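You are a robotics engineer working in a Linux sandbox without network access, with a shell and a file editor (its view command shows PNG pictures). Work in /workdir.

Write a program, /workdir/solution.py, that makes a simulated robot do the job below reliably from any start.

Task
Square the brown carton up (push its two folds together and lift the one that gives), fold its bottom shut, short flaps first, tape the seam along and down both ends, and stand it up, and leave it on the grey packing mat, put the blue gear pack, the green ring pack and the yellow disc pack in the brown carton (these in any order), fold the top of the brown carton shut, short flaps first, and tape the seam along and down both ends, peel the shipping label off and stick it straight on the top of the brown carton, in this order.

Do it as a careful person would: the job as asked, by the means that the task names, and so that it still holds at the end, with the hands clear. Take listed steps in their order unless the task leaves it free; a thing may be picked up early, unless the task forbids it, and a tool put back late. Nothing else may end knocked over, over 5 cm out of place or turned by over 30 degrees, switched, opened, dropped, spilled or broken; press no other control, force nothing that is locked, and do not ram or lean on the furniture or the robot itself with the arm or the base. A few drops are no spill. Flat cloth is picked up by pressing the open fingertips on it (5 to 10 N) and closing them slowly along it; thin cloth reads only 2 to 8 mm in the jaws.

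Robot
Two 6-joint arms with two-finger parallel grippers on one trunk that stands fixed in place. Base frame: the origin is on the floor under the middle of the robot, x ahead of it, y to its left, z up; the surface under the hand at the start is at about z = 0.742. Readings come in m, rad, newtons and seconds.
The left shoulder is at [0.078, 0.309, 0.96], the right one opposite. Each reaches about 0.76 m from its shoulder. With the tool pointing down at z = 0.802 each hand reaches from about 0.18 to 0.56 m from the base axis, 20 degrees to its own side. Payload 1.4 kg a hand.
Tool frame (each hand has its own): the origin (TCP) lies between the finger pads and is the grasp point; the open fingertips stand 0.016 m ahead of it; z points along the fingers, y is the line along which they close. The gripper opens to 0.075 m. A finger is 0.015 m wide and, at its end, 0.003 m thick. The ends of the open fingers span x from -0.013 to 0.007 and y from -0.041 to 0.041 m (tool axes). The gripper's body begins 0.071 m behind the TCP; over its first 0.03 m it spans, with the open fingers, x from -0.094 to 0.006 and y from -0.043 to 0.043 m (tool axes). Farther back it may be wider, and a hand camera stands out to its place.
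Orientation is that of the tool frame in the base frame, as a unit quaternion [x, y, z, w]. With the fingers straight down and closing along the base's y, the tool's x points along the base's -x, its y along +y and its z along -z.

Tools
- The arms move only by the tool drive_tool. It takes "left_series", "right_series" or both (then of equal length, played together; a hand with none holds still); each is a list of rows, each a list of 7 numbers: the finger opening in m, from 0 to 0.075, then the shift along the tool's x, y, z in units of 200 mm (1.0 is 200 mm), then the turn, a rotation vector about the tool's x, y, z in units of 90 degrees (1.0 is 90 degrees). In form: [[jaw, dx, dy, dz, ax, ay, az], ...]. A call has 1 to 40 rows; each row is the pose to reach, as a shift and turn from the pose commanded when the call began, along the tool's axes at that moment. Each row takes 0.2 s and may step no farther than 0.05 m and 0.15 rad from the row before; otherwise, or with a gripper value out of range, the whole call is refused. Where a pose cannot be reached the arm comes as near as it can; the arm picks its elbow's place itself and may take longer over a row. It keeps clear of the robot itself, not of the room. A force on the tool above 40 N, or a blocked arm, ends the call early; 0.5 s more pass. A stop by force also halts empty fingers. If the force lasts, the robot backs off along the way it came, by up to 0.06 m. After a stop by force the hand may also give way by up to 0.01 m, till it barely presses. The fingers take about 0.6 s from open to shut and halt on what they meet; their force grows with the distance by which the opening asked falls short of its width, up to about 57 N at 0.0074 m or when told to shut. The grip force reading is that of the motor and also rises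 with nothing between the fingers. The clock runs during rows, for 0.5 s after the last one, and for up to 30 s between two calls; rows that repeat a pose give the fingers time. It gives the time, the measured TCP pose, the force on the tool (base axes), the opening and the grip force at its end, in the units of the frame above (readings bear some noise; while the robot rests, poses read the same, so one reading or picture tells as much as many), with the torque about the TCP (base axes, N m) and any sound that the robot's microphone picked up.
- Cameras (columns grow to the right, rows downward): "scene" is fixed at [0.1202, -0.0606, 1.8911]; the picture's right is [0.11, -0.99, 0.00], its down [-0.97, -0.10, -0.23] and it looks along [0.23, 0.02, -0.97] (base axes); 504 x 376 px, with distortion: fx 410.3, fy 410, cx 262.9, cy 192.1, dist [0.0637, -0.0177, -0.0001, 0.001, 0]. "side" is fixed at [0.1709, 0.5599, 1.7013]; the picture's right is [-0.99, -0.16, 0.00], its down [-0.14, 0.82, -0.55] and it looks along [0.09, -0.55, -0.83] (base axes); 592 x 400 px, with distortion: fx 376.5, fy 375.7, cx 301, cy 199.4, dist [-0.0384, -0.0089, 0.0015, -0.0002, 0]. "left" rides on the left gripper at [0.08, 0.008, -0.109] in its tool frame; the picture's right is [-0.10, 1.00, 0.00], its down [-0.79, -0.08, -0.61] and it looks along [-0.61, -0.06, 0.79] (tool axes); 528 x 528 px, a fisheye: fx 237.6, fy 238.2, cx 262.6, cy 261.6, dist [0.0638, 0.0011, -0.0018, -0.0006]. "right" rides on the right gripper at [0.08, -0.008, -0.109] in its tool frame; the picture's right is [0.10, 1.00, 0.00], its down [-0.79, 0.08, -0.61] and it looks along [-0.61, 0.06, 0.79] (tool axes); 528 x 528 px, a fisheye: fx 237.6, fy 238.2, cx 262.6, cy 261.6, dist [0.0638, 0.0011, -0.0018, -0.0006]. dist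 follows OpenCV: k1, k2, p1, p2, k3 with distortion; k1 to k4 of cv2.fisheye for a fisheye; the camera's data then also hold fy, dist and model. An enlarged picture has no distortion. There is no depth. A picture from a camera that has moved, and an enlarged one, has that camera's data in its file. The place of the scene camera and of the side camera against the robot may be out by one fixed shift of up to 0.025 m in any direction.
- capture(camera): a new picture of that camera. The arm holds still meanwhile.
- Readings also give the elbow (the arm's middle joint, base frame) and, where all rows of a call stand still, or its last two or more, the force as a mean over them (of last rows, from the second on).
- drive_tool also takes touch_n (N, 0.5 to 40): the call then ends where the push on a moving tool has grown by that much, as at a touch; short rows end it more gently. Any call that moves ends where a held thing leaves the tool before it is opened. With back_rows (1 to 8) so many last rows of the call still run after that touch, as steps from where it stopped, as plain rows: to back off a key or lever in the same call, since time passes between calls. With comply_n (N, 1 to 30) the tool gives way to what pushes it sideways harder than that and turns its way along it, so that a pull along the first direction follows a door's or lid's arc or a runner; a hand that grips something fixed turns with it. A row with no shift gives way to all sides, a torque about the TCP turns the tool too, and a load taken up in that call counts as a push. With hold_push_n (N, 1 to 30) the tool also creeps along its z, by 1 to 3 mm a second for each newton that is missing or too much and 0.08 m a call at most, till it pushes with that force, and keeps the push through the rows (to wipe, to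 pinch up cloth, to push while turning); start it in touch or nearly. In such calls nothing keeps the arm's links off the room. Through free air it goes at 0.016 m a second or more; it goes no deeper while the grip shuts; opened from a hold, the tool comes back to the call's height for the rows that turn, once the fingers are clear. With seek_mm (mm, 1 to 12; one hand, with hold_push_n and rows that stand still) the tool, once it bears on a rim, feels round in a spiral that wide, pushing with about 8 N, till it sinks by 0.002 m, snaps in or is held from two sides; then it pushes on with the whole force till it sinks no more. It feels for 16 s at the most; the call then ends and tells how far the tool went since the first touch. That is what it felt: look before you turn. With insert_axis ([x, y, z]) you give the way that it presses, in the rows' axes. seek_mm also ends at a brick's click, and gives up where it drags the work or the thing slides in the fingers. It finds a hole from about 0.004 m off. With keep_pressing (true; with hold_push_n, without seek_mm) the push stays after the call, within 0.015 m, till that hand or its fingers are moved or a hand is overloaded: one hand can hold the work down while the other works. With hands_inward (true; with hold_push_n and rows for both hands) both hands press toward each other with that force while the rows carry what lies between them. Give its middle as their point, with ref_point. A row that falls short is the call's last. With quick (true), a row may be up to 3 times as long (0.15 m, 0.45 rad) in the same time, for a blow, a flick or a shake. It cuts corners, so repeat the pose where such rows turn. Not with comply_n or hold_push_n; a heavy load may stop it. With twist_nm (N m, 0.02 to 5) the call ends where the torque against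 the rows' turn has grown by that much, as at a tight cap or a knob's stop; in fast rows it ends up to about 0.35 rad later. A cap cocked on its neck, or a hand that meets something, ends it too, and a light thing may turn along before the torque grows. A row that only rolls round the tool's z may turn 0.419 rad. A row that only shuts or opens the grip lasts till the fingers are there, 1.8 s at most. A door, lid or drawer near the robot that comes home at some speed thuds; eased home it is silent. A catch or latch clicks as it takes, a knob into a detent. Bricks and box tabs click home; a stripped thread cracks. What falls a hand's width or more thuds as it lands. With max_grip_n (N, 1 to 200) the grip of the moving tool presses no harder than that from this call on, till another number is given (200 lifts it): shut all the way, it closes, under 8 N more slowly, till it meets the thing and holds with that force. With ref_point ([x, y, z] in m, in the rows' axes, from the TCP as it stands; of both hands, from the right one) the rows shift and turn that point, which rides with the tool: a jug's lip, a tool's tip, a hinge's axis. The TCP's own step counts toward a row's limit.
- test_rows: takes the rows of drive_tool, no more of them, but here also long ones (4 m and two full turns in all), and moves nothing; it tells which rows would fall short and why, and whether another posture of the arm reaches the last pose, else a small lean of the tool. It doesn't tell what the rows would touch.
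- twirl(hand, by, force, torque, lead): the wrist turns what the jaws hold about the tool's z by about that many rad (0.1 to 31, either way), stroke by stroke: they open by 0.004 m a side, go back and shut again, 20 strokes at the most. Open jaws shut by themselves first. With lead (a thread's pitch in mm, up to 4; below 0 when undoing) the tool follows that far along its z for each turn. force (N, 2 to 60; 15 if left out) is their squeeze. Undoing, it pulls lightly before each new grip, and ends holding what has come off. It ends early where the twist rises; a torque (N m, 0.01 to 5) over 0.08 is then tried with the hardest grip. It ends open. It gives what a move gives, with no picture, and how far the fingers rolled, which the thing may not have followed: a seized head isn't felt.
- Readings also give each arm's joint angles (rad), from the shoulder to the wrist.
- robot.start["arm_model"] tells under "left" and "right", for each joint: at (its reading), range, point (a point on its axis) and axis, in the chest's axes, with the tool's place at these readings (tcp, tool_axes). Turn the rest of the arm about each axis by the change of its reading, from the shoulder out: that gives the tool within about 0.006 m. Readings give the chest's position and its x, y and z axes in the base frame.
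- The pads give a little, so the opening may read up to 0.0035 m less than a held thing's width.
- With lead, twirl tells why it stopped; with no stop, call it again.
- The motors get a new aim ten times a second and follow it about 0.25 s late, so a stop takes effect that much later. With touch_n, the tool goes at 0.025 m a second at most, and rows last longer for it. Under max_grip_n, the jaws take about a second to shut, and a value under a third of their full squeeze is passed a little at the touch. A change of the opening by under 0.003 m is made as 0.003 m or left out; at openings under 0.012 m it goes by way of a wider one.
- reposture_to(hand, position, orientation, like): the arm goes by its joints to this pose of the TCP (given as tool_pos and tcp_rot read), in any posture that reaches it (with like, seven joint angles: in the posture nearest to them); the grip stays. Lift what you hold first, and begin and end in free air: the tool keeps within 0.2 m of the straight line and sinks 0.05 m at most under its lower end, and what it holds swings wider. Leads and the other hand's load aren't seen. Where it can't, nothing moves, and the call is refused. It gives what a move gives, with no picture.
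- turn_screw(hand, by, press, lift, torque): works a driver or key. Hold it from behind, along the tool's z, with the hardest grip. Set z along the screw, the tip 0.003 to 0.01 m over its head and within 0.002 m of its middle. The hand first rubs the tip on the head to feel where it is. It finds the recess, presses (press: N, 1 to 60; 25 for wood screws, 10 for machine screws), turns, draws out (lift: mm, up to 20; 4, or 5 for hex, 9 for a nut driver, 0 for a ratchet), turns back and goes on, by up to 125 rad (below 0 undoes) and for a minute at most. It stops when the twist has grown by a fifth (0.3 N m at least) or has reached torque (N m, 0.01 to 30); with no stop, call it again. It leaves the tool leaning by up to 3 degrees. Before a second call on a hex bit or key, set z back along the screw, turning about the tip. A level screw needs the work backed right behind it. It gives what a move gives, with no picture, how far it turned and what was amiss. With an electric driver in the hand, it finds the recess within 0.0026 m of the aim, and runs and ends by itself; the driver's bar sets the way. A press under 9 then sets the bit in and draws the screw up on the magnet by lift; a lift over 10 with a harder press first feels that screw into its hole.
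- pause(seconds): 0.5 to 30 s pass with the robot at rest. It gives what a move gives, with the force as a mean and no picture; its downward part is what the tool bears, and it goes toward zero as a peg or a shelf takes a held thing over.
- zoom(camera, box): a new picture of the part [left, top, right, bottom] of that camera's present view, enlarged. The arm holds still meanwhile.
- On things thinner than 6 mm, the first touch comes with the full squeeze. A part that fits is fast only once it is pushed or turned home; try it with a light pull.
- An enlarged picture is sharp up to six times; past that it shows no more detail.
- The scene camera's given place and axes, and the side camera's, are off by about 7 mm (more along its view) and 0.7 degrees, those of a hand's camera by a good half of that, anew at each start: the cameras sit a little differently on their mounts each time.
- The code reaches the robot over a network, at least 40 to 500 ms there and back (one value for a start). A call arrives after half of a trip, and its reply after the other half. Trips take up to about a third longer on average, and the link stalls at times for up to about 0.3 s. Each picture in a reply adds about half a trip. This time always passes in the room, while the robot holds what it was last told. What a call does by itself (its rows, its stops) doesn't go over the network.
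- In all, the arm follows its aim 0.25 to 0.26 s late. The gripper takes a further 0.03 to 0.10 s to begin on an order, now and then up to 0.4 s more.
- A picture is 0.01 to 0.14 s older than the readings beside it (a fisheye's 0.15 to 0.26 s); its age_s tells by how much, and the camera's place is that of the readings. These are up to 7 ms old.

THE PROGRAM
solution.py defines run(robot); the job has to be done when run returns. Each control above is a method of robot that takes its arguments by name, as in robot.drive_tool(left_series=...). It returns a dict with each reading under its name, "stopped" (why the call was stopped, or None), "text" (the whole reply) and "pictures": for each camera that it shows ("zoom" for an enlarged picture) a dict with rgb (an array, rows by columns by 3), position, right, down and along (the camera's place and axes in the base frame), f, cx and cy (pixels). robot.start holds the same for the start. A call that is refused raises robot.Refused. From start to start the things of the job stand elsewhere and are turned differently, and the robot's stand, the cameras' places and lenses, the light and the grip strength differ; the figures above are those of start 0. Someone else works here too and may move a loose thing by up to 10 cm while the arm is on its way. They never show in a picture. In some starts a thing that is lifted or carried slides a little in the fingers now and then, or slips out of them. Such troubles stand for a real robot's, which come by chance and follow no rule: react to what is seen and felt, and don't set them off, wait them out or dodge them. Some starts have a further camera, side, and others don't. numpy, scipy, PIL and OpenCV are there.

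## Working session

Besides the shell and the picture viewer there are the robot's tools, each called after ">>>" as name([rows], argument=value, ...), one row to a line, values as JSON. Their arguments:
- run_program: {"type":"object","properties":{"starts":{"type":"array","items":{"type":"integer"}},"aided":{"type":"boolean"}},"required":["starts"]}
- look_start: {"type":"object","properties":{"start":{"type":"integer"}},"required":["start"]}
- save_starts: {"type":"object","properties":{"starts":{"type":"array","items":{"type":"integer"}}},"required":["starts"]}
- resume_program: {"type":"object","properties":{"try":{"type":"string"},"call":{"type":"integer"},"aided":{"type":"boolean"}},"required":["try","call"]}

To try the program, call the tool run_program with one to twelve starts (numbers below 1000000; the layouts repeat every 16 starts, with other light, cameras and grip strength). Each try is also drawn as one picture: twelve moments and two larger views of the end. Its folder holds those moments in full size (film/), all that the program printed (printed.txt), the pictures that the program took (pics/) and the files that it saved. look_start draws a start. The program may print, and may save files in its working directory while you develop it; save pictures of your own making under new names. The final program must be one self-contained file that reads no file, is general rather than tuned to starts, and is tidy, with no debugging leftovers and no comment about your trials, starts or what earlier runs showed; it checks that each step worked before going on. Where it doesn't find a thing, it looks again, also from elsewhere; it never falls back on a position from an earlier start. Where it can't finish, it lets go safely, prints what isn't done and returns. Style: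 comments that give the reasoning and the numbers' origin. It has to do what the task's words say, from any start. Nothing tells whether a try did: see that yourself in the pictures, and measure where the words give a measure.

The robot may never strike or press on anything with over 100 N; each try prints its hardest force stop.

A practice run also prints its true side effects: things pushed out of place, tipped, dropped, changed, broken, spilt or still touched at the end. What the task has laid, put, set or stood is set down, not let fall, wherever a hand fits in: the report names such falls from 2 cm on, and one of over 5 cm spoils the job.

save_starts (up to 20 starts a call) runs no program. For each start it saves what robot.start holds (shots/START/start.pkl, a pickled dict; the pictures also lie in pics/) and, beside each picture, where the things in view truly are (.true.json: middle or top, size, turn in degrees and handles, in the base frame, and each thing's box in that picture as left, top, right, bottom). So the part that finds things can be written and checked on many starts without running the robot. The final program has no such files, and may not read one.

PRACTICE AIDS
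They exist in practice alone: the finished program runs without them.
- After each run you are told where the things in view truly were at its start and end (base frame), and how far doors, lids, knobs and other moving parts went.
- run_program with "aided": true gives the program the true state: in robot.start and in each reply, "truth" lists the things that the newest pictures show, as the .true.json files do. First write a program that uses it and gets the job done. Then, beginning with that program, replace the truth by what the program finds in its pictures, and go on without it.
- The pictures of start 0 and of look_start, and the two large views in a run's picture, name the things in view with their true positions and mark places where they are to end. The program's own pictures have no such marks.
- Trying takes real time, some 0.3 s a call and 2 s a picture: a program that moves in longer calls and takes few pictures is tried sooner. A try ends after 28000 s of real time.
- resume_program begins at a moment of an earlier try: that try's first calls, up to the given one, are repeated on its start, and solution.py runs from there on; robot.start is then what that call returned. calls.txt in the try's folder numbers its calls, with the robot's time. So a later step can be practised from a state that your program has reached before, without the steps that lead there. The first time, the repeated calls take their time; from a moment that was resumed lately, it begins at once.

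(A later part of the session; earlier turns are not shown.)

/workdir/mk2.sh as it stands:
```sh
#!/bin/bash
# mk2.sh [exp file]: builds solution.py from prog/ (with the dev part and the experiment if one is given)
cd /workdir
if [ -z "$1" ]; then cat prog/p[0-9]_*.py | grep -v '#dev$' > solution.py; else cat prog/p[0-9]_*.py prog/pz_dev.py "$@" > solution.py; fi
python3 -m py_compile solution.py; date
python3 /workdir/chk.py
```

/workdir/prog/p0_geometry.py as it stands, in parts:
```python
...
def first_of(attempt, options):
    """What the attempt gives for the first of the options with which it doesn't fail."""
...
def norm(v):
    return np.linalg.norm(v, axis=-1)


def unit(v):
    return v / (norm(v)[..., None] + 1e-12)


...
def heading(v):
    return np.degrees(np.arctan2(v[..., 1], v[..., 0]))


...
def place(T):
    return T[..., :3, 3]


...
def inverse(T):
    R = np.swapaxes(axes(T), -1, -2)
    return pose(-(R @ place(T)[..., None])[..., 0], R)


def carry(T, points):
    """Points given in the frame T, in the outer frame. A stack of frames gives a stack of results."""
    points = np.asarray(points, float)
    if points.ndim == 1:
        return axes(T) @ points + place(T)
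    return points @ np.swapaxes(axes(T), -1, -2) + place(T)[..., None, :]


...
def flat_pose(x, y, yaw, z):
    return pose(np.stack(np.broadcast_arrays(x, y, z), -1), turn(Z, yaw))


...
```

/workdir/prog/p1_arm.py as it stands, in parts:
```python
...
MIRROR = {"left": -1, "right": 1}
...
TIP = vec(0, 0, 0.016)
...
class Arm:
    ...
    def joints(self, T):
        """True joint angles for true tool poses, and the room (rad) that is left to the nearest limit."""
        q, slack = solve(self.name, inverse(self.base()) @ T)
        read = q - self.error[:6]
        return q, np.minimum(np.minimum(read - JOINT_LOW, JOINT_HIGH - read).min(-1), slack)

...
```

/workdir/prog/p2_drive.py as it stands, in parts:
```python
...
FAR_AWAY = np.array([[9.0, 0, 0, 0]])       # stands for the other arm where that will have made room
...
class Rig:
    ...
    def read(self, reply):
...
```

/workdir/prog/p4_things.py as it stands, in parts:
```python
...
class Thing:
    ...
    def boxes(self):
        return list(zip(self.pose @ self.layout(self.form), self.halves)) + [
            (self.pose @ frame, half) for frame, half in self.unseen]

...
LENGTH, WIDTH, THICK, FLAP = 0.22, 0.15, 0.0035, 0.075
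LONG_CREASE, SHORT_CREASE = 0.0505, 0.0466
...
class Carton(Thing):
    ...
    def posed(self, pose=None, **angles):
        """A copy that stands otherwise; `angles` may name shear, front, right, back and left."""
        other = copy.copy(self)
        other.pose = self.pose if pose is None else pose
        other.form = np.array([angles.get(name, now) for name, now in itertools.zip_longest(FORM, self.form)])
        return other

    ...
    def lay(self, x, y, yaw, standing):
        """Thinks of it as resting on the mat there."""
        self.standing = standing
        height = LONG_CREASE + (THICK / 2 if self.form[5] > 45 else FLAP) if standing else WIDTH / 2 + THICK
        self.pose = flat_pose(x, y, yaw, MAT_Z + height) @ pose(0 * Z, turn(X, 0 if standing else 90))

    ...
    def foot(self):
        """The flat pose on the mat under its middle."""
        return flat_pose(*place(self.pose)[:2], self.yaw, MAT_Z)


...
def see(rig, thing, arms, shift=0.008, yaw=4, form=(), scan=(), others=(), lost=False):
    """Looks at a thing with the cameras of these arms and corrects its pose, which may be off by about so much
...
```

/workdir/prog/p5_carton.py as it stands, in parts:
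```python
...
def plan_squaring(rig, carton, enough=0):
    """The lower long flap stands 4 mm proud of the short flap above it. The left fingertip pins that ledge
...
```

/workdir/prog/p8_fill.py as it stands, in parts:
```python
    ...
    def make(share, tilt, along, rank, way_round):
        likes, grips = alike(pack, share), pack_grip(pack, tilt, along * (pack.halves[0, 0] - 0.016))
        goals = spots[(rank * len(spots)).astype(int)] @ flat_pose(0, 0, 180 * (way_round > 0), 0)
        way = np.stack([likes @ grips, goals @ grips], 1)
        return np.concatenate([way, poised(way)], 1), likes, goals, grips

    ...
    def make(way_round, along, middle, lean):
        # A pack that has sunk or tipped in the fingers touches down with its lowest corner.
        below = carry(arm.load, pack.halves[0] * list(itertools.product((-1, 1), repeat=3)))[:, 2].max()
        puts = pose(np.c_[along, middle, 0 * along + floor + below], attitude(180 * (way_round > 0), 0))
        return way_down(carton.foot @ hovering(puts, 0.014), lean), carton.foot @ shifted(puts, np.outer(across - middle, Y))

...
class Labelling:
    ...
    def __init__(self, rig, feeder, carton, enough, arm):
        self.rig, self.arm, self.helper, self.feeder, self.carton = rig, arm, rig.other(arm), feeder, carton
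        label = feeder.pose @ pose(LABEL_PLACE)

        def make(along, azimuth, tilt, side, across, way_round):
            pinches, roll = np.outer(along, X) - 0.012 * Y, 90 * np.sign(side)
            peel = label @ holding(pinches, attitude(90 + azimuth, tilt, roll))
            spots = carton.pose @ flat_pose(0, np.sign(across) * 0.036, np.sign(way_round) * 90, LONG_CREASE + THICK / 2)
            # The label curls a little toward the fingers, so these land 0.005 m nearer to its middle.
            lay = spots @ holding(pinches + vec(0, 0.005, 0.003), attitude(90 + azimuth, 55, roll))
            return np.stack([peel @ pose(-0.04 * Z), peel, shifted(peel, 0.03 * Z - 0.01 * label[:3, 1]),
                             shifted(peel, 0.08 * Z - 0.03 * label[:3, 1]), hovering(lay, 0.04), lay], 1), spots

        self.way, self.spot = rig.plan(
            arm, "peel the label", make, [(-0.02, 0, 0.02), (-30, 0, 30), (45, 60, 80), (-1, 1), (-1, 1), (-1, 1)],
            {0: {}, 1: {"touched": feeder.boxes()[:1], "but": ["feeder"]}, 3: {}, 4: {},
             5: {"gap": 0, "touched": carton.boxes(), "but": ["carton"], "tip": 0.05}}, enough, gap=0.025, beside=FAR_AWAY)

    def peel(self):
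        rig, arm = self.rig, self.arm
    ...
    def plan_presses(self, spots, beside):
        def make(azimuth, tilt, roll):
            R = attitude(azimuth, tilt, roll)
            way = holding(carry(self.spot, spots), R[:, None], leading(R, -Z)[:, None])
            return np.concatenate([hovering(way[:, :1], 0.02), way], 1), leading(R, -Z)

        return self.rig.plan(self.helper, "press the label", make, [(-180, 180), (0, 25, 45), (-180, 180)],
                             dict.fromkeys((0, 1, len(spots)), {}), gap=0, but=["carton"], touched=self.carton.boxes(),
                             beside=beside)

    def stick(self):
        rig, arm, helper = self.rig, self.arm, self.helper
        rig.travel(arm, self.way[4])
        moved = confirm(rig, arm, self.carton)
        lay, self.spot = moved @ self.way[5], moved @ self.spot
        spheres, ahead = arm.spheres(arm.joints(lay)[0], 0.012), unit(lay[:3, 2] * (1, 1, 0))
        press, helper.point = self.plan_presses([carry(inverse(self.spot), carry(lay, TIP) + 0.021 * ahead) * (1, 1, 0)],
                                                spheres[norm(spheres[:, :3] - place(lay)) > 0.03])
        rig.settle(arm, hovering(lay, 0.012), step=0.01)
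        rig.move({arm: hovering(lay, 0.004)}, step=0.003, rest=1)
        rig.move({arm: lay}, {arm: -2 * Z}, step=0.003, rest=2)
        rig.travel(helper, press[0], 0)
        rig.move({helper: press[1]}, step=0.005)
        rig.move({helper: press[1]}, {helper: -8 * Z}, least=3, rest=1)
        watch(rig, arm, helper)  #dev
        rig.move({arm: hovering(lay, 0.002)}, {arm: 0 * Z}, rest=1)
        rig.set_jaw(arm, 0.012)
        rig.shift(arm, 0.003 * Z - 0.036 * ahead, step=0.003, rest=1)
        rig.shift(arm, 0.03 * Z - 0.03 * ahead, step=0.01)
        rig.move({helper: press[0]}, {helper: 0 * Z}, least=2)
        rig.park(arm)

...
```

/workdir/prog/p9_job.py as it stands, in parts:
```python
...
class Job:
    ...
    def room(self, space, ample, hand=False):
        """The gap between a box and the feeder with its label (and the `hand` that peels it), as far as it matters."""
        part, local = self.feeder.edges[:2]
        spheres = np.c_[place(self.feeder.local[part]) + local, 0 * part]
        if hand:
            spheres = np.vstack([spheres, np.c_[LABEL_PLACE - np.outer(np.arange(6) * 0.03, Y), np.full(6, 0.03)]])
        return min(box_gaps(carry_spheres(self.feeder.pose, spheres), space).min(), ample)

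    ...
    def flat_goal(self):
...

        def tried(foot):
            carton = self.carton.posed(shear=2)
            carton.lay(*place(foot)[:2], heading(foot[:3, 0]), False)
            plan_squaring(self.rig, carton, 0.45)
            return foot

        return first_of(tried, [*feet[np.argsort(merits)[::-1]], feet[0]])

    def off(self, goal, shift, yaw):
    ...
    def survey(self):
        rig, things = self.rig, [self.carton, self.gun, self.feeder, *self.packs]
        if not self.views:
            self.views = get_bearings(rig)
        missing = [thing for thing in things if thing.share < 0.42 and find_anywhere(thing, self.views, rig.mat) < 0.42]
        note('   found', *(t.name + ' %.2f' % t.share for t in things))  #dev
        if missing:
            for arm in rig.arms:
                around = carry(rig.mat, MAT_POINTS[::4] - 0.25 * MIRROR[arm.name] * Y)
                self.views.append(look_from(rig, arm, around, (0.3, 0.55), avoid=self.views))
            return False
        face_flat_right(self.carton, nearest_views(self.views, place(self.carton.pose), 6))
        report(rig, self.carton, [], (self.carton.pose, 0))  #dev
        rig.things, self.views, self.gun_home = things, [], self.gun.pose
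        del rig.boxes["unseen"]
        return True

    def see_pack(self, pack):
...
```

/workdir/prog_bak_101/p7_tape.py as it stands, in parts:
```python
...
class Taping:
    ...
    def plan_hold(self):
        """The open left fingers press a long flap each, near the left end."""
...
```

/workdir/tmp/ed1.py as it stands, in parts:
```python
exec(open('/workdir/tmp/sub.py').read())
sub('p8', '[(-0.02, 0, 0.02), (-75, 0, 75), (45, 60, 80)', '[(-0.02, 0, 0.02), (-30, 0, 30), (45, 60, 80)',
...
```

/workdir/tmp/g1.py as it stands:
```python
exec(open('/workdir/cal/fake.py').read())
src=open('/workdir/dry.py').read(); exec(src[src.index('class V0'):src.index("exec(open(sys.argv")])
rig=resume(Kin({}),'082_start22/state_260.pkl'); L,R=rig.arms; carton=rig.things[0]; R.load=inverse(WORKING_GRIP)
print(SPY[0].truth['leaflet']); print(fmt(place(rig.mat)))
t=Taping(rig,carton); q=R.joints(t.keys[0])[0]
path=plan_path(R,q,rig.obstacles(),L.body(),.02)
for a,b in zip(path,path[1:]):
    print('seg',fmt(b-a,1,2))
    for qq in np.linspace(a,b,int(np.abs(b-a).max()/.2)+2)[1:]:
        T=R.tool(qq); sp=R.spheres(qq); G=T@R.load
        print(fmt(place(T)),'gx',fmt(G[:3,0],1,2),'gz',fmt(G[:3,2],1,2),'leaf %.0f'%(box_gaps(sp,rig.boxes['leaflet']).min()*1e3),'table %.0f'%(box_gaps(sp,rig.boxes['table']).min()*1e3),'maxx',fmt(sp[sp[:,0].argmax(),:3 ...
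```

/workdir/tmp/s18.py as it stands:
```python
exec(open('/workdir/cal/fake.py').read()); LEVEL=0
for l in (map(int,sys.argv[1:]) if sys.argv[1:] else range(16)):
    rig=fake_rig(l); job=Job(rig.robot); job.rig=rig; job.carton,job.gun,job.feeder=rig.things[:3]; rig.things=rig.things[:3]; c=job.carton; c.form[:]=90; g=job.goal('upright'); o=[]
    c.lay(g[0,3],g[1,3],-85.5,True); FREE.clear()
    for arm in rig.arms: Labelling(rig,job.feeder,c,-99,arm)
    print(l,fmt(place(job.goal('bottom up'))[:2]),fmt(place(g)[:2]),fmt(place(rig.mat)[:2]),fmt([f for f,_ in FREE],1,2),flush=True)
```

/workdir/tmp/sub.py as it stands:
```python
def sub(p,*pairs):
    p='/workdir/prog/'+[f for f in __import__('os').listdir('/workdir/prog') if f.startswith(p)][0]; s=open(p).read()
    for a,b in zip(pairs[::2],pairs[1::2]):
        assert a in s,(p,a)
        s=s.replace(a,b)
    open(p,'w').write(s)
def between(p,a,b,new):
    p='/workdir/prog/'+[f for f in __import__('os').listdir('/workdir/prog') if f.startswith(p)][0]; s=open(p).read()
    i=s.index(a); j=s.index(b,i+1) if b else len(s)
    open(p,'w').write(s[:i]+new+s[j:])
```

```bash
cd /workdir && cat > tmp/ed2.py <<'EOF'
exec(open('/workdir/tmp/sub.py').read())
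sub('p9', '''        def tried(foot):
            carton = self.carton.posed(shear=2)
            carton.lay(*place(foot)[:2], heading(foot[:3, 0]), False)
            plan_squaring(self.rig, carton, 0.45)
            return foot

        return first_of(tried, [*feet[np.argsort(merits)[::-1]], feet[0]])
''', '''        def tried(option):
            (foot, enough), carton = option, self.carton.posed(shear=2)
            carton.lay(*place(foot)[:2], heading(foot[:3, 0]), False)
            plan_squaring(self.rig, carton, enough)
            return foot

        return first_of(tried, [*((foot, 0.45) for foot in feet[np.argsort(merits)[::-1]]), (feet[0], 0.1)])
''', '''        rig.things, self.views, self.gun_home = things, [], self.gun.pose
        del rig.boxes["unseen"]
        return True
''', '''        rig.things = things
        rig.boxes.pop("unseen", None)
        see(rig, self.gun, [rig.right], 0.015, 8)      # from afar its turn is uncertain, and it has to go back there
        self.views, self.gun_home = [], self.gun.pose
        return True
''')
EOF
python3 tmp/ed2.py && ./mk2.sh exp/g1.py && (time python3 tmp/k6.py 0 11 22 14 > tmp/o14.txt 2>&1 & python3 tmp/k6.py 0 11 22 15 > tmp/o15.txt 2>&1; wait; cat tmp/o14.txt tmp/o15.txt); cat exp/g1.py; cat prog/pz_dev.py | sed -n 1,200p
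```

```text
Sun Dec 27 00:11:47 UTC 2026
   strip [-0.86 0.06 0.50]
   strip [0.64 -0.36 0.68]
14 [440 -270 794] 1:[] 12:[1.00 0.80 1.00] 13:[1.00 0.40 0.41 1.00 0.21 1.00] 14:[1.00 0.31 0.31 1.00] 15:[0.52 0.52 1.00] 16:[0.90] 17:[0.81] 18:[0.68] 19:[0.57] 20:[0.64 0.51 1.00] 20:[0.33 0.90] the left hand has no room to press the label 31s
   strip [-0.85 0.25 0.47]
   strip [0.62 -0.14 0.77]
15 [440 -245 794] 1:[] 12:[1.00 0.98 1.00] 13:[1.00 0.41 0.41 1.00 0.22 0.99] 14:[0.32 0.32 1.00] 15:[0.52 0.51 1.00] 16:[0.99] 17:[0.76] 18:[0.69] 19:[0.65] 20:[0.85 0.63 1.00] 20:[-0.02 0.90] the left hand has no room to press the label 31s
def run(robot):
    global LEVEL; LEVEL=1; TRACE[:]=[6,'b','t']; to_file(); STOP[0]=99; capped()
    spy = Spy(robot)
    try: Job(spy).work()
    except Enough as e: print('END', e)
    except Exception:
        import traceback; print('END', traceback.format_exc()[-600:])
    print('END real %.0f cpu %.0f'%(_time.time()-SPY[0].t0,_time.process_time()))


# ---- development only
import sys, pickle, glob, os, time as _time
np.set_printoptions(precision=4, suppress=True, linewidth=200)
LEVEL = 1; SPY = [None]; STOP = [99]
import builtins
def to_file():
    """everything printed goes to log.txt; troubles are also printed"""
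    def p(*a, **k):
        with open('log.txt', 'a') as h: builtins.print(*a, file=h)
        if str(a[0]).startswith(('Trouble', 'Not done', 'The job', 'END')): builtins.print(SPY[0].n, str(a[0])[:150].replace('Trouble with the step ', ''), *a[1:])
    globals()['print'] = p
def note(*a, level=1):
    if level <= LEVEL: print(*a)
class Spy:
    """wraps the robot: keeps truth, prints odd lines"""
    def __init__(s, robot, n=0):
        s.r = robot; s.fake = 0; s.truth = {}; s.start = robot.start; s.Refused = robot.Refused; s.n = n; s.last = robot.start; s.note(robot.start); s.t0 = _time.time(); SPY[0] = s
    def note(s, r):
        for t in r.get('truth') or []: s.truth[t['name']] = t
        if 'time' in r: s.last = r
    def __getattr__(s, k):
        f = getattr(s.r, k)
        def g(**kw):
            s.n += 1; r = f(**kw); s.note(r)
            extra = [l[:150] for l in r['text'].split('\n') if l and not l.startswith(('time', 'left_', 'right_', 'chest', 'left joints', 'right joints', 'stops so far', 'heard: rip'))]
            if extra and k == 'drive_tool': print('   >>', s.n, extra)
            return r
        return g
def pack_view(v): return dict(lens=v.lens, frame=v.frame, white=v.white, shown=np.packbits(v.shown), fit=v.fit)
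def unpack_view(d):
    v = View(d['lens'], d['frame']); v.white = d['white']; v.shown = np.unpackbits(d['shown'])[:v.shown.size].reshape(v.shown.shape); v.fit = d['fit']; return v
def fmt(v, k=1e3, n=0): return '[' + ' '.join('%.*f' % (n, x * k) for x in np.ravel(v)) + ']'
class _P(pickle.Pickler):
    def persistent_id(s, o):
        if isinstance(o, Spy): return ('spy',)
        if isinstance(o, type) and globals().get(o.__name__) is o and o.__name__ in ('Rig', 'Arm', 'Thing', 'Carton', 'Job', 'View'): return ('cls', o.__name__)
class _U(pickle.Unpickler):
    def persistent_load(s, p): return SPY[0] if p[0] == 'spy' else globals()[p[1]]
def dump(o, f):
    with open(f, 'wb') as h: _P(h).dump(o)
def undump(f):
    with open(f, 'rb') as h: return _U(h).load()
def mark(job, name):
    s = SPY[0]; note('== %s at call %d, t %.0f, real %.0f' % (name, s.n, s.last['time'], _time.time() - s.t0)); sys.stdout.flush()
    if not getattr(s, 'fake', 0): dump((job, s.truth), 'state_%d.pkl' % s.n)
def resume(robot, f):
    s = Spy(robot, int(f.split('_')[-1][:-4])); job, t = undump('/workdir/runs/' + f); s.truth = {**t, **s.truth}; upgrade(job); return job
def to_model(rig): return rig.mat @ pose(-vec(*SPY[0].truth['grey packing mat']['top']))
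def angles():
    T = SPY[0].truth; return ' '.join(''.join(w[0] for w in k.split()[2:]) + '=%.0f' % t['now'] for k, t in sorted(T.items(), key=lambda kt: kt[0].split()[::-1]) if k.startswith('brown carton') and 'now' in t)
def peek(rig, what, cam='scene'):
    if LEVEL < 2 or getattr(SPY[0], 'fake', 0): return
    rig.read(rig.robot.capture(camera=cam)); t = SPY[0].truth.get('brown carton')
    if t: print('   peek', what, t['centre'], t['yaw'], t['tilt'], angles())
def report(rig, thing, views, before):
    s = SPY[0]
    if getattr(s, 'fake', 0): return
    dump(dict(views=[pack_view(v) for v in views], thing=thing, before=before, truth=s.truth, mat=rig.mat), 'look_%d.pkl' % s.n)
    note('  saw', s.n, thing.name, '%.2f' % thing.share, fmt(place(thing.pose)), 'yaw %.1f' % heading(thing.pose[:3, 0]), fmt(thing.form, 1), 'moved', fmt(place(thing.pose) - place(before[0])), fmt(np.degrees(twist_between(before[0], thing.pose)[3:]), 1, 1))
    t = s.truth.get('brown carton')
    if t and thing.name == 'carton':
        F = thing.pose @ thing.layout(thing.form); p = carry(to_model(rig), vec(*t['centre'])); d = place(F[[0, 2]]) - p; k = norm(d).argmin()
        note('      err', fmt(d[k], n=1), '%.1f' % wrap(thing.yaw - heading(rig.mat[:3, 0]) - t['yaw'], 180), angles())
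def true_pose(rig, name, k='centre'):
    t = SPY[0].truth[name]; return to_model(rig) @ pose(vec(*t[k]), turn(Z, t['yaw']))
def watch(rig, *arms, level=2):
    """pictures that don't teach the model, and how each arm stands against its aim"""
    if LEVEL < level or SPY[0].fake: return
    for a in arms: rig.read(rig.robot.capture(camera=a.name))
    print('   watch', SPY[0].n, *(a.name[0] + fmt(a.where() - carry(a.aim, a.point)) + fmt(a.force, 1) for a in arms), angles())
FREE = []
def explain(rig, arm, what, way, free, values, checks, scene):
    FREE.append((free, arm.name[0] + '.' + what))
    if not (LEVEL >= 3 or LEVEL >= 1 and free < 0.3): return
    o = []
    for T, (k, special) in zip(way, checks.items()):
        s = {**scene, **special}; f = rig.freedom(arm, T[None], **s)[0]; q, room = arm.joints(T); sp = arm.spheres(q, s.get('gap')); but = s.get('but', ())
        if f > free + .1 or f > .9: continue
        d = {n: box_gaps(sp, b) for n, b in rig.boxes.items() if n not in but and n != 'table'}
        d.update({t.name.split()[0] + str(j): box_gaps(sp, b) for t in rig.things if t.name not in but for j, b in enumerate(t.boxes())})
        behind = (carry(T, TIP) - sp[:, :3]) @ T[:3, 2]; behind[HAND_SPHERES:] = 1
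        d.update({'T%d' % j: np.where(behind < s.get('tip', .02), 1, box_gaps(sp, b)) for j, b in enumerate([*s.get('touched', ()), rig.boxes['table']])})
        am = np.clip(.2 * behind, .005, .02); n = min(d, key=lambda n: (d[n] / am).min()); i = (d[n] / am).argmin()
        other = s.get('beside'); ap = sphere_gap(sp, rig.other(arm).body() if other is None else other)
        m = np.r_[q - arm.error[:6] - JOINT_LOW, JOINT_HIGH - q + arm.error[:6]]; j = 'reach' if m.min() > room + 1e-6 else 'j%d%s' % (m.argmin() % 6 + 1, '-+'[m.argmin() // 6])
        o.append('%d:%s' % (k, j if abs(room / .2 - f) < 1e-6 else 'arm%.0f#%d' % (ap * 1e3, np.argmin([sphere_gap(x[None], rig.other(arm).body() if other is None else other) for x in sp])) if abs((ap - .01) / .03 - f) < 1e-6 else '%s#%d=%.0f' % (n, i, d[n][i] * 1e3)))
    print('   plan %s %s %.2f' % (arm.name[0], what, free), '[' + ' '.join('%.0f' % (v * 1e3 if abs(v) < .3 else v) for v in values) + ']', *o)
def zoom(rig, arm, p, size):
    if SPY[0].fake: return
    v = take_view(rig, arm); px = v.project(p); d = norm(p - place(v.frame)); h = min(max(v.lens['f'] * size / d / 2, 30), 200); px = np.clip(px, h, 527 - h)
    rig.robot.zoom(camera=arm.name, box=[int(px[0] - h), int(px[1] - h), int(px[0] + h), int(px[1] + h)]); return v
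TRACE = [0]
def brief(rig):
    t = SPY[0].truth.get('brown carton'); return '%s %.0f t%.0f ' % (fmt(t['centre']), t['yaw'], t['tilt']) + ' '.join(a for a in angles().split() if a[1] in TRACE[1:] or a[1] == 'w' and a[0] == 'r')
def traced(rig, arms, k):
    if not TRACE[0] or SPY[0].fake: return
    if k % TRACE[0] == 0: rig.read(rig.robot.capture(camera='scene'))
    print('    t', SPY[0].n, k, *(a.name[0] + fmt(-a.lag()) + 'F' + fmt(a.push, 1) for a in arms), brief(rig) if k % TRACE[0] == 0 else '')

def upgrade(rig):
    """states saved by earlier versions"""
    if not hasattr(rig, 'tries'): rig.tries = 0
    rig = getattr(rig, 'rig', rig)
    for a in rig.arms:
        if not hasattr(a, 'idle'): a.idle = False
        if not hasattr(a, 'held'): a.held, a.load = None, np.eye(4)
        if not hasattr(a, 'source'): a.source = None
    for t in rig.things:
        n = new_gun() if t.name == 'gun' else new_pack(t.name.split()[0]) if 'pack' in t.name else new_feeder() if t.name == 'feeder' else Carton()
        for k in ('mass', 'spheres', 'screens'): setattr(t, k, getattr(n, k))
def taped(rig, t, name, T):
    if not TRACE[0] or SPY[0].fake: return
    a = t.arm; TRACE.append(0); k = TRACE.count(0)
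    if k % TRACE[0] == 0: rig.read(rig.robot.capture(camera='scene'))
    print('   ', SPY[0].n, name, fmt(carry(inverse(t.top), carry(T, a.point))[::2]), fmt((a.where() - carry(T, a.point)) @ axes(t.top)), fmt(t.lead @ axes(t.top)), 'rip' * any('rip' in l for l in rig.heard), brief(rig) if k % TRACE[0] == 0 else '')
def held(rig, t, angle, miss, lead):
    if not TRACE[0] or SPY[0].fake: return
    print('    h', SPY[0].n, '%.0f' % angle, fmt(-miss @ axes(t.top)), '%.0f' % (lead * 1e3), fmt(rig.left.push, 1), shot(rig) if angle > 50 else '')
def swung(rig, n=1):
    if not TRACE[0] or SPY[0].fake: return
    for k in range(n):
        rig.read(rig.robot.capture(camera='scene')); t = SPY[0].truth['brown carton']; print('   swing', SPY[0].n, fmt(t['centre']), t['yaw'], t['tilt'], *(a.name[0] + fmt(-a.lag()) for a in rig.arms))
def pick(robot, table):
    """resumes from the state whose time is nearest: {time: (file, function)}"""
    f, g = table[min(table, key=lambda t: abs(t - robot.start['time']))]; job = resume(robot, f); g(job, job.rig); print('cpu %.0f real %.0f' % (_time.process_time(), _time.time() - SPY[0].t0))
def shot(rig, cam='scene'):
    if not SPY[0].fake: rig.read(rig.robot.capture(camera=cam))
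    return brief(rig)
def lags(rig): return ' '.join(a.name[0] + fmt(-a.lag()) + 'F' + fmt(a.force, 1) for a in rig.arms)
def spy_moves(rig, cam='scene', only_push=False):
    """prints every move"""
    old = Rig.move
    def move(self, ways, pushes=None, *a, **k):
        old(self, ways, pushes, *a, **k)
        if not only_push or any(norm(a.push) > 0 for a in self.arms): print('    m', SPY[0].n, *(a.name[0] + fmt(a.where()) + fmt(-a.lag()) + 'F' + fmt(a.push, 1) for a in ways), shot(self, cam) if cam else '')
    Rig.move = move
def checked(rig, carton, here, views, merit):
    if SPY[0].fake: return
    dump(dict(views=[pack_view(v) for v in views], thing=carton, before=(carton.pose, carton.form), truth=SPY[0].truth, mat=rig.mat), 'check_%d.pkl' % SPY[0].n)
    note('    check', SPY[0].n, '%.2f %.2f' % (here.share, merit), fmt(place(here.pose) - place(carton.pose)))
SPOIL = [0]
def pinned(rig, carton, wall, angle):
    if SPY[0].fake: return
    views = [take_view(rig, a) for a in rig.arms[:1 + (angle > 0)]]
    dump(dict(views=[pack_view(v) for v in views], thing=carton, wall=wall, angle=angle, truth=SPY[0].truth, mat=rig.mat), 'pin_%d.pkl' % SPY[0].n)
    print('    pin', SPY[0].n, '%.0f' % angle, fmt(carry(inverse(wall), rig.left.where()), n=1), lags(rig), brief(rig))
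    if angle > 0 and SPOIL[0]:
        SPOIL[0] = 0; T = rig.right.aim; rig.move({rig.right: shifted(T, -.06 * Z + .01 * wall[:3, 0])}, {rig.right: 0 * Z}, step=.008); rig.shift(rig.right, .04 * wall[:3, 0]); raise Mishap('spoilt')
def strip_seen(rig, carton, view, contrast, way):
    if SPY[0].fake: contrast[:] = 1; return
    dump(dict(views=[pack_view(view)], thing=carton, truth=SPY[0].truth, mat=rig.mat), 'strip_%d.pkl' % SPY[0].n)
    print('   strip', SPY[0].n, fmt(contrast, 100), fmt(way, 1, 2))


def spied(name, cam='scene'):
    """logs every move made inside the function of that name"""
    owner, key = (globals(), name) if '.' not in name else (None, name.split('.')[1])
    f = globals()[name] if owner else getattr(globals()[name.split('.')[0]], key)
    def g(*a, **k):
        global LEVEL
        old, lv = Rig.move, LEVEL; print('  >', name); spy_moves(None, cam); LEVEL = 3
        try: return f(*a, **k)
        finally: Rig.move = old; LEVEL = lv
    if owner: owner[key] = g
    else: setattr(globals()[name.split('.')[0]], key, g)
class Enough(Exception): pass
def capped(troubles=6, real=3900):
    global back_off
    old, n, oldm = back_off, [0], Rig.move
    def g(rig):
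        n[0] += 1
        if n[0] > troubles: raise Enough('troubles')
        old(rig)
    back_off = g
    olde = Job.empty_hands
    def e(s):
        if _time.time() - SPY[0].t0 > real: raise Enough('time')
        olde(s)
    Job.empty_hands = e
real	0m31.516s
user	0m30.913s
sys	0m0.167s
```

```bash
cd /workdir && (python3 tmp/k6.py 3 20 20 14 > tmp/o14.txt 2>&1 & python3 tmp/k6.py 3 20 20 15 > tmp/o15.txt 2>&1; wait; grep -h "plan" tmp/o14.txt tmp/o15.txt); sed -n '/^def attitude/,/^def chain/p' prog/p1_arm.py; sed -n '/^def leading/,/^def carry_spheres/p' prog/p1_arm.py
```

```text
   plan l peel the label 0.28 [-16 -6 51 -277 -1 -1] 3:reach 4:j6- 5:j6-
   plan r peel the label 0.90 [2 6 59 1 -0 -0] 5:T6#20=12
   plan l press the label -0.03 [-63 43 124] 0:j6+ 1:j6+
   plan l peel the label -0.06 [1 2 79 -89 106 -0] 0:reach 1:reach
   plan r peel the label 0.90 [2 11 58 1 -1 -95] 5:T6#20=12
   plan l press the label -0.02 [-26 37 90] 0:j6+ 1:j6+
def attitude(azimuth, tilt, roll=0):
    """Tool axes: from straight down the fingers tilt toward the azimuth. At roll 0 the camera is below."""
    return turn(Z, azimuth) @ turn(Y, -np.asarray(tilt)) @ turn(Z, roll) @ DOWN


def holding(p, R, point=TIP):
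    """The tool pose with axes R that brings the tool's point to p."""
    return pose(p - (R @ np.asarray(point)[..., None])[..., 0], R)


def chain(name, q):
def leading(R, direction):
    """The corner of the shut fingertips that lies foremost in a direction, in the tool's frame."""
    corners = np.array([(x, y, TIP[2]) for x in (-0.008, 0.005) for y in (-0.003, 0.003)])
    return corners[np.argmax((np.asarray(direction)[..., None, :] @ R @ corners.T)[..., 0, :], -1)]


def gripping(R, direction):
    """Whether the shut fingertips hold on card when they press that way. They do with their outer side, and
    slide with their end or their narrow edges."""
    return np.abs(R[..., 1] @ direction) > 0.68


def rise_of(R, points):
    """How far points of the tool lie above the lowest corner of its shut fingertips."""
    return (R @ (points - leading(R, -Z))[..., None])[..., 2, 0]


def carry_spheres(T, spheres):
```

```bash
cd /workdir && cat > tmp/ed3.py <<'EOF'
exec(open('/workdir/tmp/sub.py').read())
sub('p8', '''enough, gap=0.025, beside=FAR_AWAY)
''', '''enough, gap=0.025, beside=FAR_AWAY)
        self.plan_hold(self.way[5])
''', '[(-180, 180), (0, 25, 45), (-180, 180)]', '[(-180, 180), (0, 25, 68), (-180, 180)]',
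'''    def stick(self):
''', '''    def plan_hold(self, lay):
        """The helper presses the label just ahead of the fingers that lay it."""
        spheres, ahead = self.arm.spheres(self.arm.joints(lay)[0], 0.012), unit(lay[:3, 2] * (1, 1, 0))
        return self.plan_presses([carry(inverse(self.spot), carry(lay, TIP) + 0.021 * ahead) * (1, 1, 0)],
                                 spheres[norm(spheres[:, :3] - place(lay)) > 0.03])

    def stick(self):
''', '''        spheres, ahead = arm.spheres(arm.joints(lay)[0], 0.012), unit(lay[:3, 2] * (1, 1, 0))
        press, helper.point = self.plan_presses([carry(inverse(self.spot), carry(lay, TIP) + 0.021 * ahead) * (1, 1, 0)],
                                                spheres[norm(spheres[:, :3] - place(lay)) > 0.03])
''', '''        (press, helper.point), ahead = self.plan_hold(lay), unit(lay[:3, 2] * (1, 1, 0))
''')
sub('p9', 'np.full(6, 0.03)', 'np.full(6, 0.018)')
EOF
python3 tmp/ed3.py && ./mk2.sh exp/g1.py && sed -i 's/for arm in rig.arms: Labelling(rig,job.feeder,c,-99,arm)/for arm in rig.arms:\n        with contextlib.suppress(Mishap): Labelling(rig,job.feeder,c,-99,arm)/' tmp/s18.py && (python3 tmp/s18.py 0 1 2 3 4 5 6 7 > tmp/o14.txt & python3 tmp/s18.py 8 9 10 11 12 13 14 15 > tmp/o15.txt; wait; cat tmp/o14.txt tmp/o15.txt)
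```

```text
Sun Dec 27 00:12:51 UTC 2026
0 [440 -165] [440 -165] [385 -250] [0.90 0.88 0.90 -0.01]
1 [440 -175] [440 -210] [435 -300] [0.90 0.85 0.90 -0.04]
2 [440 -175] [440 -210] [385 -300] [0.90 0.88 0.90 -0.02]
3 [440 -165] [440 -165] [485 -200] [0.90 0.85 0.90 0.83]
4 [445 -165] [510 -165] [585 -250] [0.82 0.85 0.90 0.87]
5 [440 -210] [460 -260] [535 -350] [0.62 0.88 0.90 -0.01]
6 [440 -165] [440 -165] [385 -250] [0.90 0.88 0.90 -0.03]
7 [445 -165] [510 -210] [585 -300] [0.79 0.87 0.89 0.87]
8 [440 -165] [440 -165] [385 -200] [0.90 0.88 0.89 0.86]
9 [440 -165] [440 -165] [435 -250] [0.90 0.88 0.90 -0.03]
10 [440 -165] [440 -165] [485 -150] [0.90 0.88 0.90 0.89]
11 [440 -165] [440 -165] [435 -250] [0.90 0.88 0.90 -0.03]
12 [440 -165] [440 -165] [485 -250] [0.90 0.86 0.90 0.89]
13 [440 -165] [440 -165] [485 -200] [0.90 0.90 0.90 0.83]
14 [440 -215] [440 -260] [385 -300] [0.04 0.92 0.90 -0.02]
15 [440 -165] [440 -245] [385 -250] [-0.05 0.92 0.90 -0.00]
```

```bash
cd /workdir && cat > tmp/ed4.py <<'EOF'
exec(open('/workdir/tmp/sub.py').read())
sub('p8', 'def make(along, azimuth, tilt, side, across, way_round):', 'def make(along, azimuth, tilt, side, across):',
 '''            spots = carton.pose @ flat_pose(0, np.sign(across) * 0.036, np.sign(way_round) * 90, LONG_CREASE + THICK / 2)
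''', '''            # The label lies beside the tape, and the fingers that lay it point toward the helper.
            spots = carton.pose @ flat_pose(0, np.sign(across) * 0.036, MIRROR[arm.name] * 90, LONG_CREASE + THICK / 2)
''', '(45, 60, 80), (-1, 1), (-1, 1), (-1, 1)]', '(45, 60, 80), (-1, 1), (-1, 1)]')
EOF
python3 tmp/ed4.py && ./mk2.sh exp/g1.py && (python3 tmp/s18.py 0 1 2 3 4 5 6 7 > tmp/o14.txt & python3 tmp/s18.py 8 9 10 11 12 13 14 15 > tmp/o15.txt; wait; cat tmp/o14.txt tmp/o15.txt); grep -n "def flat_pose" -A6 prog/p0_geometry.py; grep -n "^LABEL" prog/*.py
```

```text
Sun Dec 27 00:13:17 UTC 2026
0 [440 -165] [440 -165] [385 -250] [0.90 0.86 -0.25 0.88]
1 [440 -175] [440 -210] [435 -300] [0.90 0.84 0.86 0.82]
2 [440 -175] [440 -210] [385 -300] [0.90 0.86 0.33 0.90]
3 [440 -165] [440 -165] [485 -200] [0.90 0.86 0.90 0.83]
4 [445 -165] [510 -165] [585 -250] [0.76 0.89 0.90 0.88]
5 [440 -210] [460 -260] [535 -350] [0.62 0.86 0.90 0.87]
6 [440 -165] [440 -165] [385 -250] [0.90 0.86 0.90 0.85]
7 [445 -165] [510 -210] [585 -300] [0.84 0.87 0.90 0.85]
8 [440 -165] [440 -165] [385 -200] [0.90 0.85 0.90 0.85]
9 [440 -165] [440 -165] [435 -250] [0.90 0.88 0.90 0.91]
10 [440 -165] [440 -165] [485 -150] [0.90 0.86 0.90 0.85]
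11 [440 -165] [440 -165] [435 -250] [0.90 0.88 0.90 0.91]
12 [440 -165] [440 -165] [485 -250] [0.90 0.89 0.87 0.85]
13 [440 -165] [440 -165] [485 -200] [0.90 0.89 0.90 0.83]
14 [440 -215] [440 -260] [385 -300] [0.05 0.94 0.88 0.88]
15 [440 -165] [440 -245] [385 -250] [-0.01 0.92 0.86 0.86]
134:def flat_pose(x, y, yaw, z):
135-    return pose(np.stack(np.broadcast_arrays(x, y, z), -1), turn(Z, yaw))
136-
137-
138-def slope(function, x, step=1e-5):
139-    """Derivative of a function of a vector, with the vector's index last."""
140-    here = function(x)
prog/p4_things.py:144:LABEL_HALF, LABEL_PLACE = vec(0.036, 0.023, 0.0003), vec(0, -0.065, 0.039)
```

```bash
cd /workdir && grep -n "^LENGTH\|^WIDTH\|LENGTH, WIDTH" prog/*.py; python3 tmp/k6.py 0 11 22 14 > tmp/o14.txt 2>&1 & python3 tmp/k6.py 0 11 22 15 > tmp/o15.txt 2>&1; wait; cat tmp/o14.txt tmp/o15.txt
```

```text
prog/p4_things.py:170:LENGTH, WIDTH, THICK, FLAP = 0.22, 0.15, 0.0035, 0.075
prog/p4_things.py:183:        lengths, creases = (LENGTH, WIDTH) * 2, (LONG_CREASE, SHORT_CREASE) * 2
   strip [-0.86 0.07 0.50]
   strip [0.69 -0.45 0.56]
14 [440 -260 794] 1:[] 12:[1.00 0.80 1.00] 13:[0.75 0.41 0.41 0.93 0.21 1.00] 14:[1.00 0.32 0.32 1.00] 15:[0.52 0.51 1.00] 16:[1.00] 17:[0.82] 18:[0.78] 19:[0.64] 20:[0.81 0.43 1.00] 20:[-0.03 0.90 0.90] 21:[0.85 1.00] 22:[] 23:[] 34s
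   strip [-0.85 0.25 0.47]
   strip [0.62 -0.14 0.77]
15 [440 -245 794] 1:[] 12:[1.00 0.98 1.00] 13:[1.00 0.41 0.41 1.00 0.22 0.99] 14:[0.32 0.32 1.00] 15:[0.52 0.51 1.00] 16:[0.99] 17:[0.76] 18:[0.69] 19:[0.65] 20:[0.85 0.63 1.00] 20:[-0.02 0.90 0.88] 21:[0.89 1.00] 22:[] 23:[] 34s
```

```bash
cd /workdir && cat > tmp/ed5.py <<'EOF'
exec(open('/workdir/tmp/sub.py').read())
sub('p8', '# The label lies beside the tape, and the fingers that lay it point toward the helper.', '# As on the leaflet, it lies from the seam to a long edge. The fingers that lay it point toward the helper.')
EOF
python3 tmp/ed5.py && ./mk2.sh exp/g1.py && python3 tmp/k6.py 0 2 5 8 | cut -c1-300
```

```text
8 [439 -158 867] 1:[] 3:[0.56 0.97 0.65 1.00] 4:[0.59 0.91] 5:[1.00] 6:[1.00 1.00 0.99 1.00] 5s
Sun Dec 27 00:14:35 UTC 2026
```

>>> run_program(starts=[96,98,99,100,101,102,103,104,106,108,110,111], aided=true)

```text
start 96: the program ran to its end; ended at 1870 s after 777 calls; force stops 0; side effects: none; picture: runs/110_start96/film.png
truly, at the start (base frame, m): brown carton middle [0.372, -0.163, 0.744], turned -104.0 degrees; grey packing mat top [0.385, -0.25, 0.742], turned -90.0 degrees; blue gear pack middle [0.348, 0.047, 0.754], turned -89.0 degrees; brown carton inside top [0.328, -0.152, 0.82], turned -104.0 degrees; green ring pack middle [0.223, 0.098, 0.755], turned -176.0 degrees; yellow disc pack middle [0.422, 0.076, 0.754], turned -21.0 degrees; shipping label middle [0.505, 0.128, 0.815], turned -121.0 degrees; brown carton left wall middle [0.38, -0.129, 0.75], turned to 2.0 degrees (shut 90.0, open 0.0); brown carton left bottom flap middle [0.298, -0.108, 0.75], turned to 0.0 degrees (shut 90.0, open 0.0); brown carton front bottom flap middle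 [0.285, -0.141, 0.744], turned to 0.0 degrees (shut 90.0, open 0.0); brown carton left top flap middle [0.463, -0.15, 0.75], turned to 0.0 degrees (shut 90.0, open 0.0); brown carton front top flap middle [0.458, -0.185, 0.744], turned to 0.0 degrees (shut 90.0, open 0.0); brown carton back wall middle [0.335, -0.309, 0.753], turned to 178.0 degrees (shut 90.0, open 0.0); brown carton back bottom flap middle [0.249, -0.287, 0.753], turned to 0.0 degrees (shut 90.0, open 0.0); brown carton back top flap middle [0.421, -0.33, 0.753], turned to 0.0 degrees (shut 90.0, open 0.0); brown carton right wall middle [0.326, -0.343, 0.746], turned to 2.0 degrees (shut 90.0, open 0.0)
truly, at the end (base frame, m): brown carton middle [0.518, -0.16, 0.794], turned -83.0 degrees; grey packing mat top [0.385, -0.25, 0.742], turned -90.0 degrees; blue gear pack middle [0.436, -0.166, 0.763], turned -83.0 degrees; brown carton inside top [0.442, -0.169, 0.75], turned -83.0 degrees; green ring pack middle [0.489, -0.164, 0.764], turned 98.0 degrees; yellow disc pack middle [0.434, -0.168, 0.791], turned 97.0 degrees; shipping label middle [0.481, -0.173, 0.847], turned -173.0 degrees; red tape gun middle [0.371, -0.594, 0.769], turned 10.0 degrees; brown carton right top flap middle [0.45, -0.246, 0.837], turned to 96.8 degrees (shut 90.0, open 0.0); brown carton right wall middle [0.456, -0.284, 0.794], turned to 87.4 degrees (shut 90.0, open 0.0); brown carton back top flap middle [0.405, -0.18, 0.845], turned to 89.9 degrees (shut 90.0, open 0.0); brown carton back wall middle [0.367, -0.185, 0.794], turned to 92.6 degrees (shut 90.0, open 0.0); brown carton right bottom flap middle [0.45, -0.246, 0.747], turned to 89.7 degrees (shut 90.0, open 0.0); brown carton front top flap middle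 [0.481, -0.165, 0.845], turned to 90.5 degrees (shut 90.0, open 0.0); brown carton back bottom flap middle [0.405, -0.18, 0.744], turned to 90.0 degrees (shut 90.0, open 0.0)
truly, parts that move: brown carton left wall turns from 90 (shut) to 0 (open) degrees: 2 at the start, 2 to 91.6 on the way, 87.4 at the end; brown carton left bottom flap turns from 90 (shut) to 0 (open) degrees: 0 at the start, -0.6 to 172 on the way, 89.7 at the end; brown carton front bottom flap turns from 90 (shut) to 0 (open) degrees: 0 at the start, -5.1 to 90.5 on the way, 90 at the end; brown carton left top flap turns from 90 (shut) to 0 (open) degrees: 0 at the start, -0.1 to 172 on the way, 97 at the end; brown carton front top flap turns from 90 (shut) to 0 (open) degrees: 0 at the start, -15 to 90.5 on the way, 90.5 at the end; brown carton back wall turns from 90 (shut) to 0 (open) degrees: 178 at the start, 45 to 178 on the way, 92.6 at the end; brown carton back bottom flap turns from 90 (shut) to 0 (open) degrees: 0 at the start, -21.1 to 90.5 on the way, 90 at the end; brown carton back top flap turns from 90 (shut) to 0 (open) degrees: 0 at the start, -6.2 to 90.5 on the way, 89.9 at the end
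253 'tape the bottom': the fingers slide off the flaps.
460 'put the green pack in': the wrist has met a flap.
777 The job is done.
777 END real 2665 cpu 94

start 98: the program ran to its end; ended at 1481 s after 746 calls; force stops 0; side effects: none; picture: runs/110_start98/film.png
truly, at the start (base frame, m): brown carton middle [0.45, -0.28, 0.744], turned -101.0 degrees; grey packing mat top [0.385, -0.3, 0.742], turned -90.0 degrees; blue gear pack middle [0.442, -0.063, 0.755], turned -12.0 degrees; brown carton inside top [0.406, -0.272, 0.82], turned -101.0 degrees; green ring pack middle [0.429, 0.231, 0.755], turned 88.0 degrees; yellow disc pack middle [0.406, 0.057, 0.754], turned 133.0 degrees; shipping label middle [0.552, -0.006, 0.815], turned -116.0 degrees; brown carton left bottom flap middle [0.373, -0.23, 0.75], turned to 0.0 degrees (shut 90.0, open 0.0); brown carton front bottom flap middle [0.363, -0.263, 0.744], turned to 0.0 degrees (shut 90.0, open 0.0); brown carton left wall middle [0.457, -0.246, 0.75], turned to 2.0 degrees (shut 90.0, open 0.0); brown carton back bottom flap middle [0.334, -0.41, 0.753], turned to 0.0 degrees (shut 90.0, open 0.0); brown carton back wall middle [0.421, -0.427, 0.753], turned to 178.0 degrees (shut 90.0, open 0.0); brown carton left top flap middle [0.54, -0.262, 0.75], turned to 0.0 degrees (shut 90.0, open 0.0); brown carton front top flap middle [0.537, -0.297, 0.744], turned to 0.0 degrees (shut 90.0, open 0.0); brown carton back top flap middle [0.509, -0.444, 0.753], turned to 0.0 degrees (shut 90.0, open 0.0); leaflet middle [0.698, -0.392, 0.873], turned -91.0 degrees
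truly, at the end (base frame, m): brown carton middle [0.516, -0.197, 0.794], turned -84.0 degrees; grey packing mat top [0.385, -0.3, 0.742], turned -90.0 degrees; blue gear pack middle [0.437, -0.21, 0.763], turned -84.0 degrees; brown carton inside top [0.44, -0.205, 0.75], turned -84.0 degrees; yellow disc pack middle [0.434, -0.214, 0.791], turned -83.0 degrees; shipping label middle [0.404, -0.216, 0.847], turned -174.0 degrees; brown carton right top flap middle [0.447, -0.282, 0.839], turned to 93.2 degrees (shut 90.0, open 0.0); red tape gun middle [0.373, -0.646, 0.769], turned 11.0 degrees; brown carton right wall middle [0.453, -0.319, 0.794], turned to 87.4 degrees (shut 90.0, open 0.0); brown carton back top flap middle [0.402, -0.216, 0.845], turned to 90.4 degrees (shut 90.0, open 0.0); brown carton back wall middle [0.364, -0.22, 0.794], turned to 92.6 degrees (shut 90.0, open 0.0); brown carton front top flap middle [0.478, -0.201, 0.845], turned to 90.3 degrees (shut 90.0, open 0.0); brown carton back bottom flap middle [0.402, -0.216, 0.744], turned to 90.0 degrees (shut 90.0, open 0.0); brown carton left top flap middle [0.433, -0.135, 0.838], turned to 94.3 degrees (shut 90.0, open 0.0); brown carton front bottom flap middle [0.478, -0.201, 0.744], turned to 90.0 degrees (shut 90.0, open 0.0)
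truly, parts that move: brown carton left bottom flap turns from 90 (shut) to 0 (open) degrees: 0 at the start, 0 to 172 on the way, 89.7 at the end; brown carton front bottom flap turns from 90 (shut) to 0 (open) degrees: 0 at the start, -4.6 to 90.4 on the way, 90 at the end; brown carton left wall turns from 90 (shut) to 0 (open) degrees: 2 at the start, 2 to 135.1 on the way, 87.4 at the end; brown carton back bottom flap turns from 90 (shut) to 0 (open) degrees: 0 at the start, -19.4 to 90.4 on the way, 90 at the end; brown carton back wall turns from 90 (shut) to 0 (open) degrees: 178 at the start, 45 to 178 on the way, 92.6 at the end; brown carton left top flap turns from 90 (shut) to 0 (open) degrees: 0 at the start, -0.2 to 172 on the way, 94.3 at the end; brown carton front top flap turns from 90 (shut) to 0 (open) degrees: 0 at the start, -15.7 to 90.4 on the way, 90.3 at the end; brown carton back top flap turns from 90 (shut) to 0 (open) degrees: 0 at the start, 0 to 90.4 on the way, 90.4 at the end
688 'stick the label on': the right hand has no room to peel the label.
746 The job is done.
746 END real 2204 cpu 82

start 99: the program ran to its end; ended at 1780 s after 815 calls; force stops 0; side effects: none; picture: runs/110_start99/film.png
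truly, at the start (base frame, m): brown carton middle [0.476, -0.088, 0.744], turned -76.0 degrees; grey packing mat top [0.485, -0.2, 0.742], turned -90.0 degrees; blue gear pack middle [0.498, 0.085, 0.754], turned -175.0 degrees; brown carton inside top [0.432, -0.099, 0.82], turned -76.0 degrees; green ring pack middle [0.328, 0.078, 0.755], turned 153.0 degrees; yellow disc pack middle [0.386, 0.29, 0.754], turned -104.0 degrees; shipping label middle [0.665, 0.059, 0.815], turned -75.0 degrees; brown carton left bottom flap middle [0.385, -0.074, 0.75], turned to 0.0 degrees (shut 90.0, open 0.0); brown carton front bottom flap middle [0.389, -0.109, 0.744], turned to 0.0 degrees (shut 90.0, open 0.0); brown carton left wall middle [0.467, -0.054, 0.75], turned to 2.0 degrees (shut 90.0, open 0.0); brown carton back bottom flap middle [0.425, -0.255, 0.753], turned to 0.0 degrees (shut 90.0, open 0.0); brown carton right bottom flap middle [0.437, -0.288, 0.746], turned to -0.0 degrees (shut 90.0, open 0.0); brown carton back wall middle [0.511, -0.234, 0.753], turned to 178.0 degrees (shut 90.0, open 0.0); brown carton left top flap middle [0.55, -0.034, 0.75], turned to 0.0 degrees (shut 90.0, open 0.0); brown carton front top flap middle [0.562, -0.067, 0.744], turned to 0.0 degrees (shut 90.0, open 0.0)
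truly, at the end (base frame, m): brown carton middle [0.501, -0.154, 0.794], turned -85.0 degrees; grey packing mat top [0.485, -0.2, 0.742], turned -90.0 degrees; blue gear pack middle [0.419, -0.16, 0.763], turned -85.0 degrees; brown carton inside top [0.425, -0.161, 0.75], turned -85.0 degrees; green ring pack middle [0.476, -0.157, 0.764], turned -85.0 degrees; yellow disc pack middle [0.417, -0.159, 0.791], turned 94.0 degrees; shipping label middle [0.39, -0.174, 0.847], turned -174.0 degrees; brown carton right top flap middle [0.43, -0.237, 0.837], turned to 95.7 degrees (shut 90.0, open 0.0); brown carton right wall middle [0.434, -0.275, 0.794], turned to 87.8 degrees (shut 90.0, open 0.0); red tape gun middle [0.472, -0.543, 0.769], turned 10.0 degrees; brown carton back top flap middle [0.387, -0.17, 0.845], turned to 90.5 degrees (shut 90.0, open 0.0); brown carton back wall middle [0.349, -0.173, 0.794], turned to 92.2 degrees (shut 90.0, open 0.0); brown carton right bottom flap middle [0.43, -0.237, 0.747], turned to 89.7 degrees (shut 90.0, open 0.0); brown carton front top flap middle [0.463, -0.158, 0.845], turned to 90.4 degrees (shut 90.0, open 0.0); brown carton back bottom flap middle [0.387, -0.17, 0.744], turned to 90.0 degrees (shut 90.0, open 0.0)
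truly, parts that move: brown carton left bottom flap turns from 90 (shut) to 0 (open) degrees: 0 at the start, 0 to 172 on the way, 89.7 at the end; brown carton front bottom flap turns from 90 (shut) to 0 (open) degrees: 0 at the start, -4.8 to 90.5 on the way, 90 at the end; brown carton left wall turns from 90 (shut) to 0 (open) degrees: 2 at the start, 2 to 135 on the way, 87.8 at the end; brown carton back bottom flap turns from 90 (shut) to 0 (open) degrees: 0 at the start, -19.7 to 90.6 on the way, 90 at the end; brown carton right bottom flap turns from 90 (shut) to 0 (open) degrees: -0 at the start, -0.1 to 172 on the way, 89.7 at the end; brown carton back wall turns from 90 (shut) to 0 (open) degrees: 178 at the start, 45 to 178 on the way, 92.2 at the end; brown carton left top flap turns from 90 (shut) to 0 (open) degrees: 0 at the start, -0.1 to 172 on the way, 96.1 at the end; brown carton front top flap turns from 90 (shut) to 0 (open) degrees: 0 at the start, -17.4 to 90.5 on the way, 90.4 at the end
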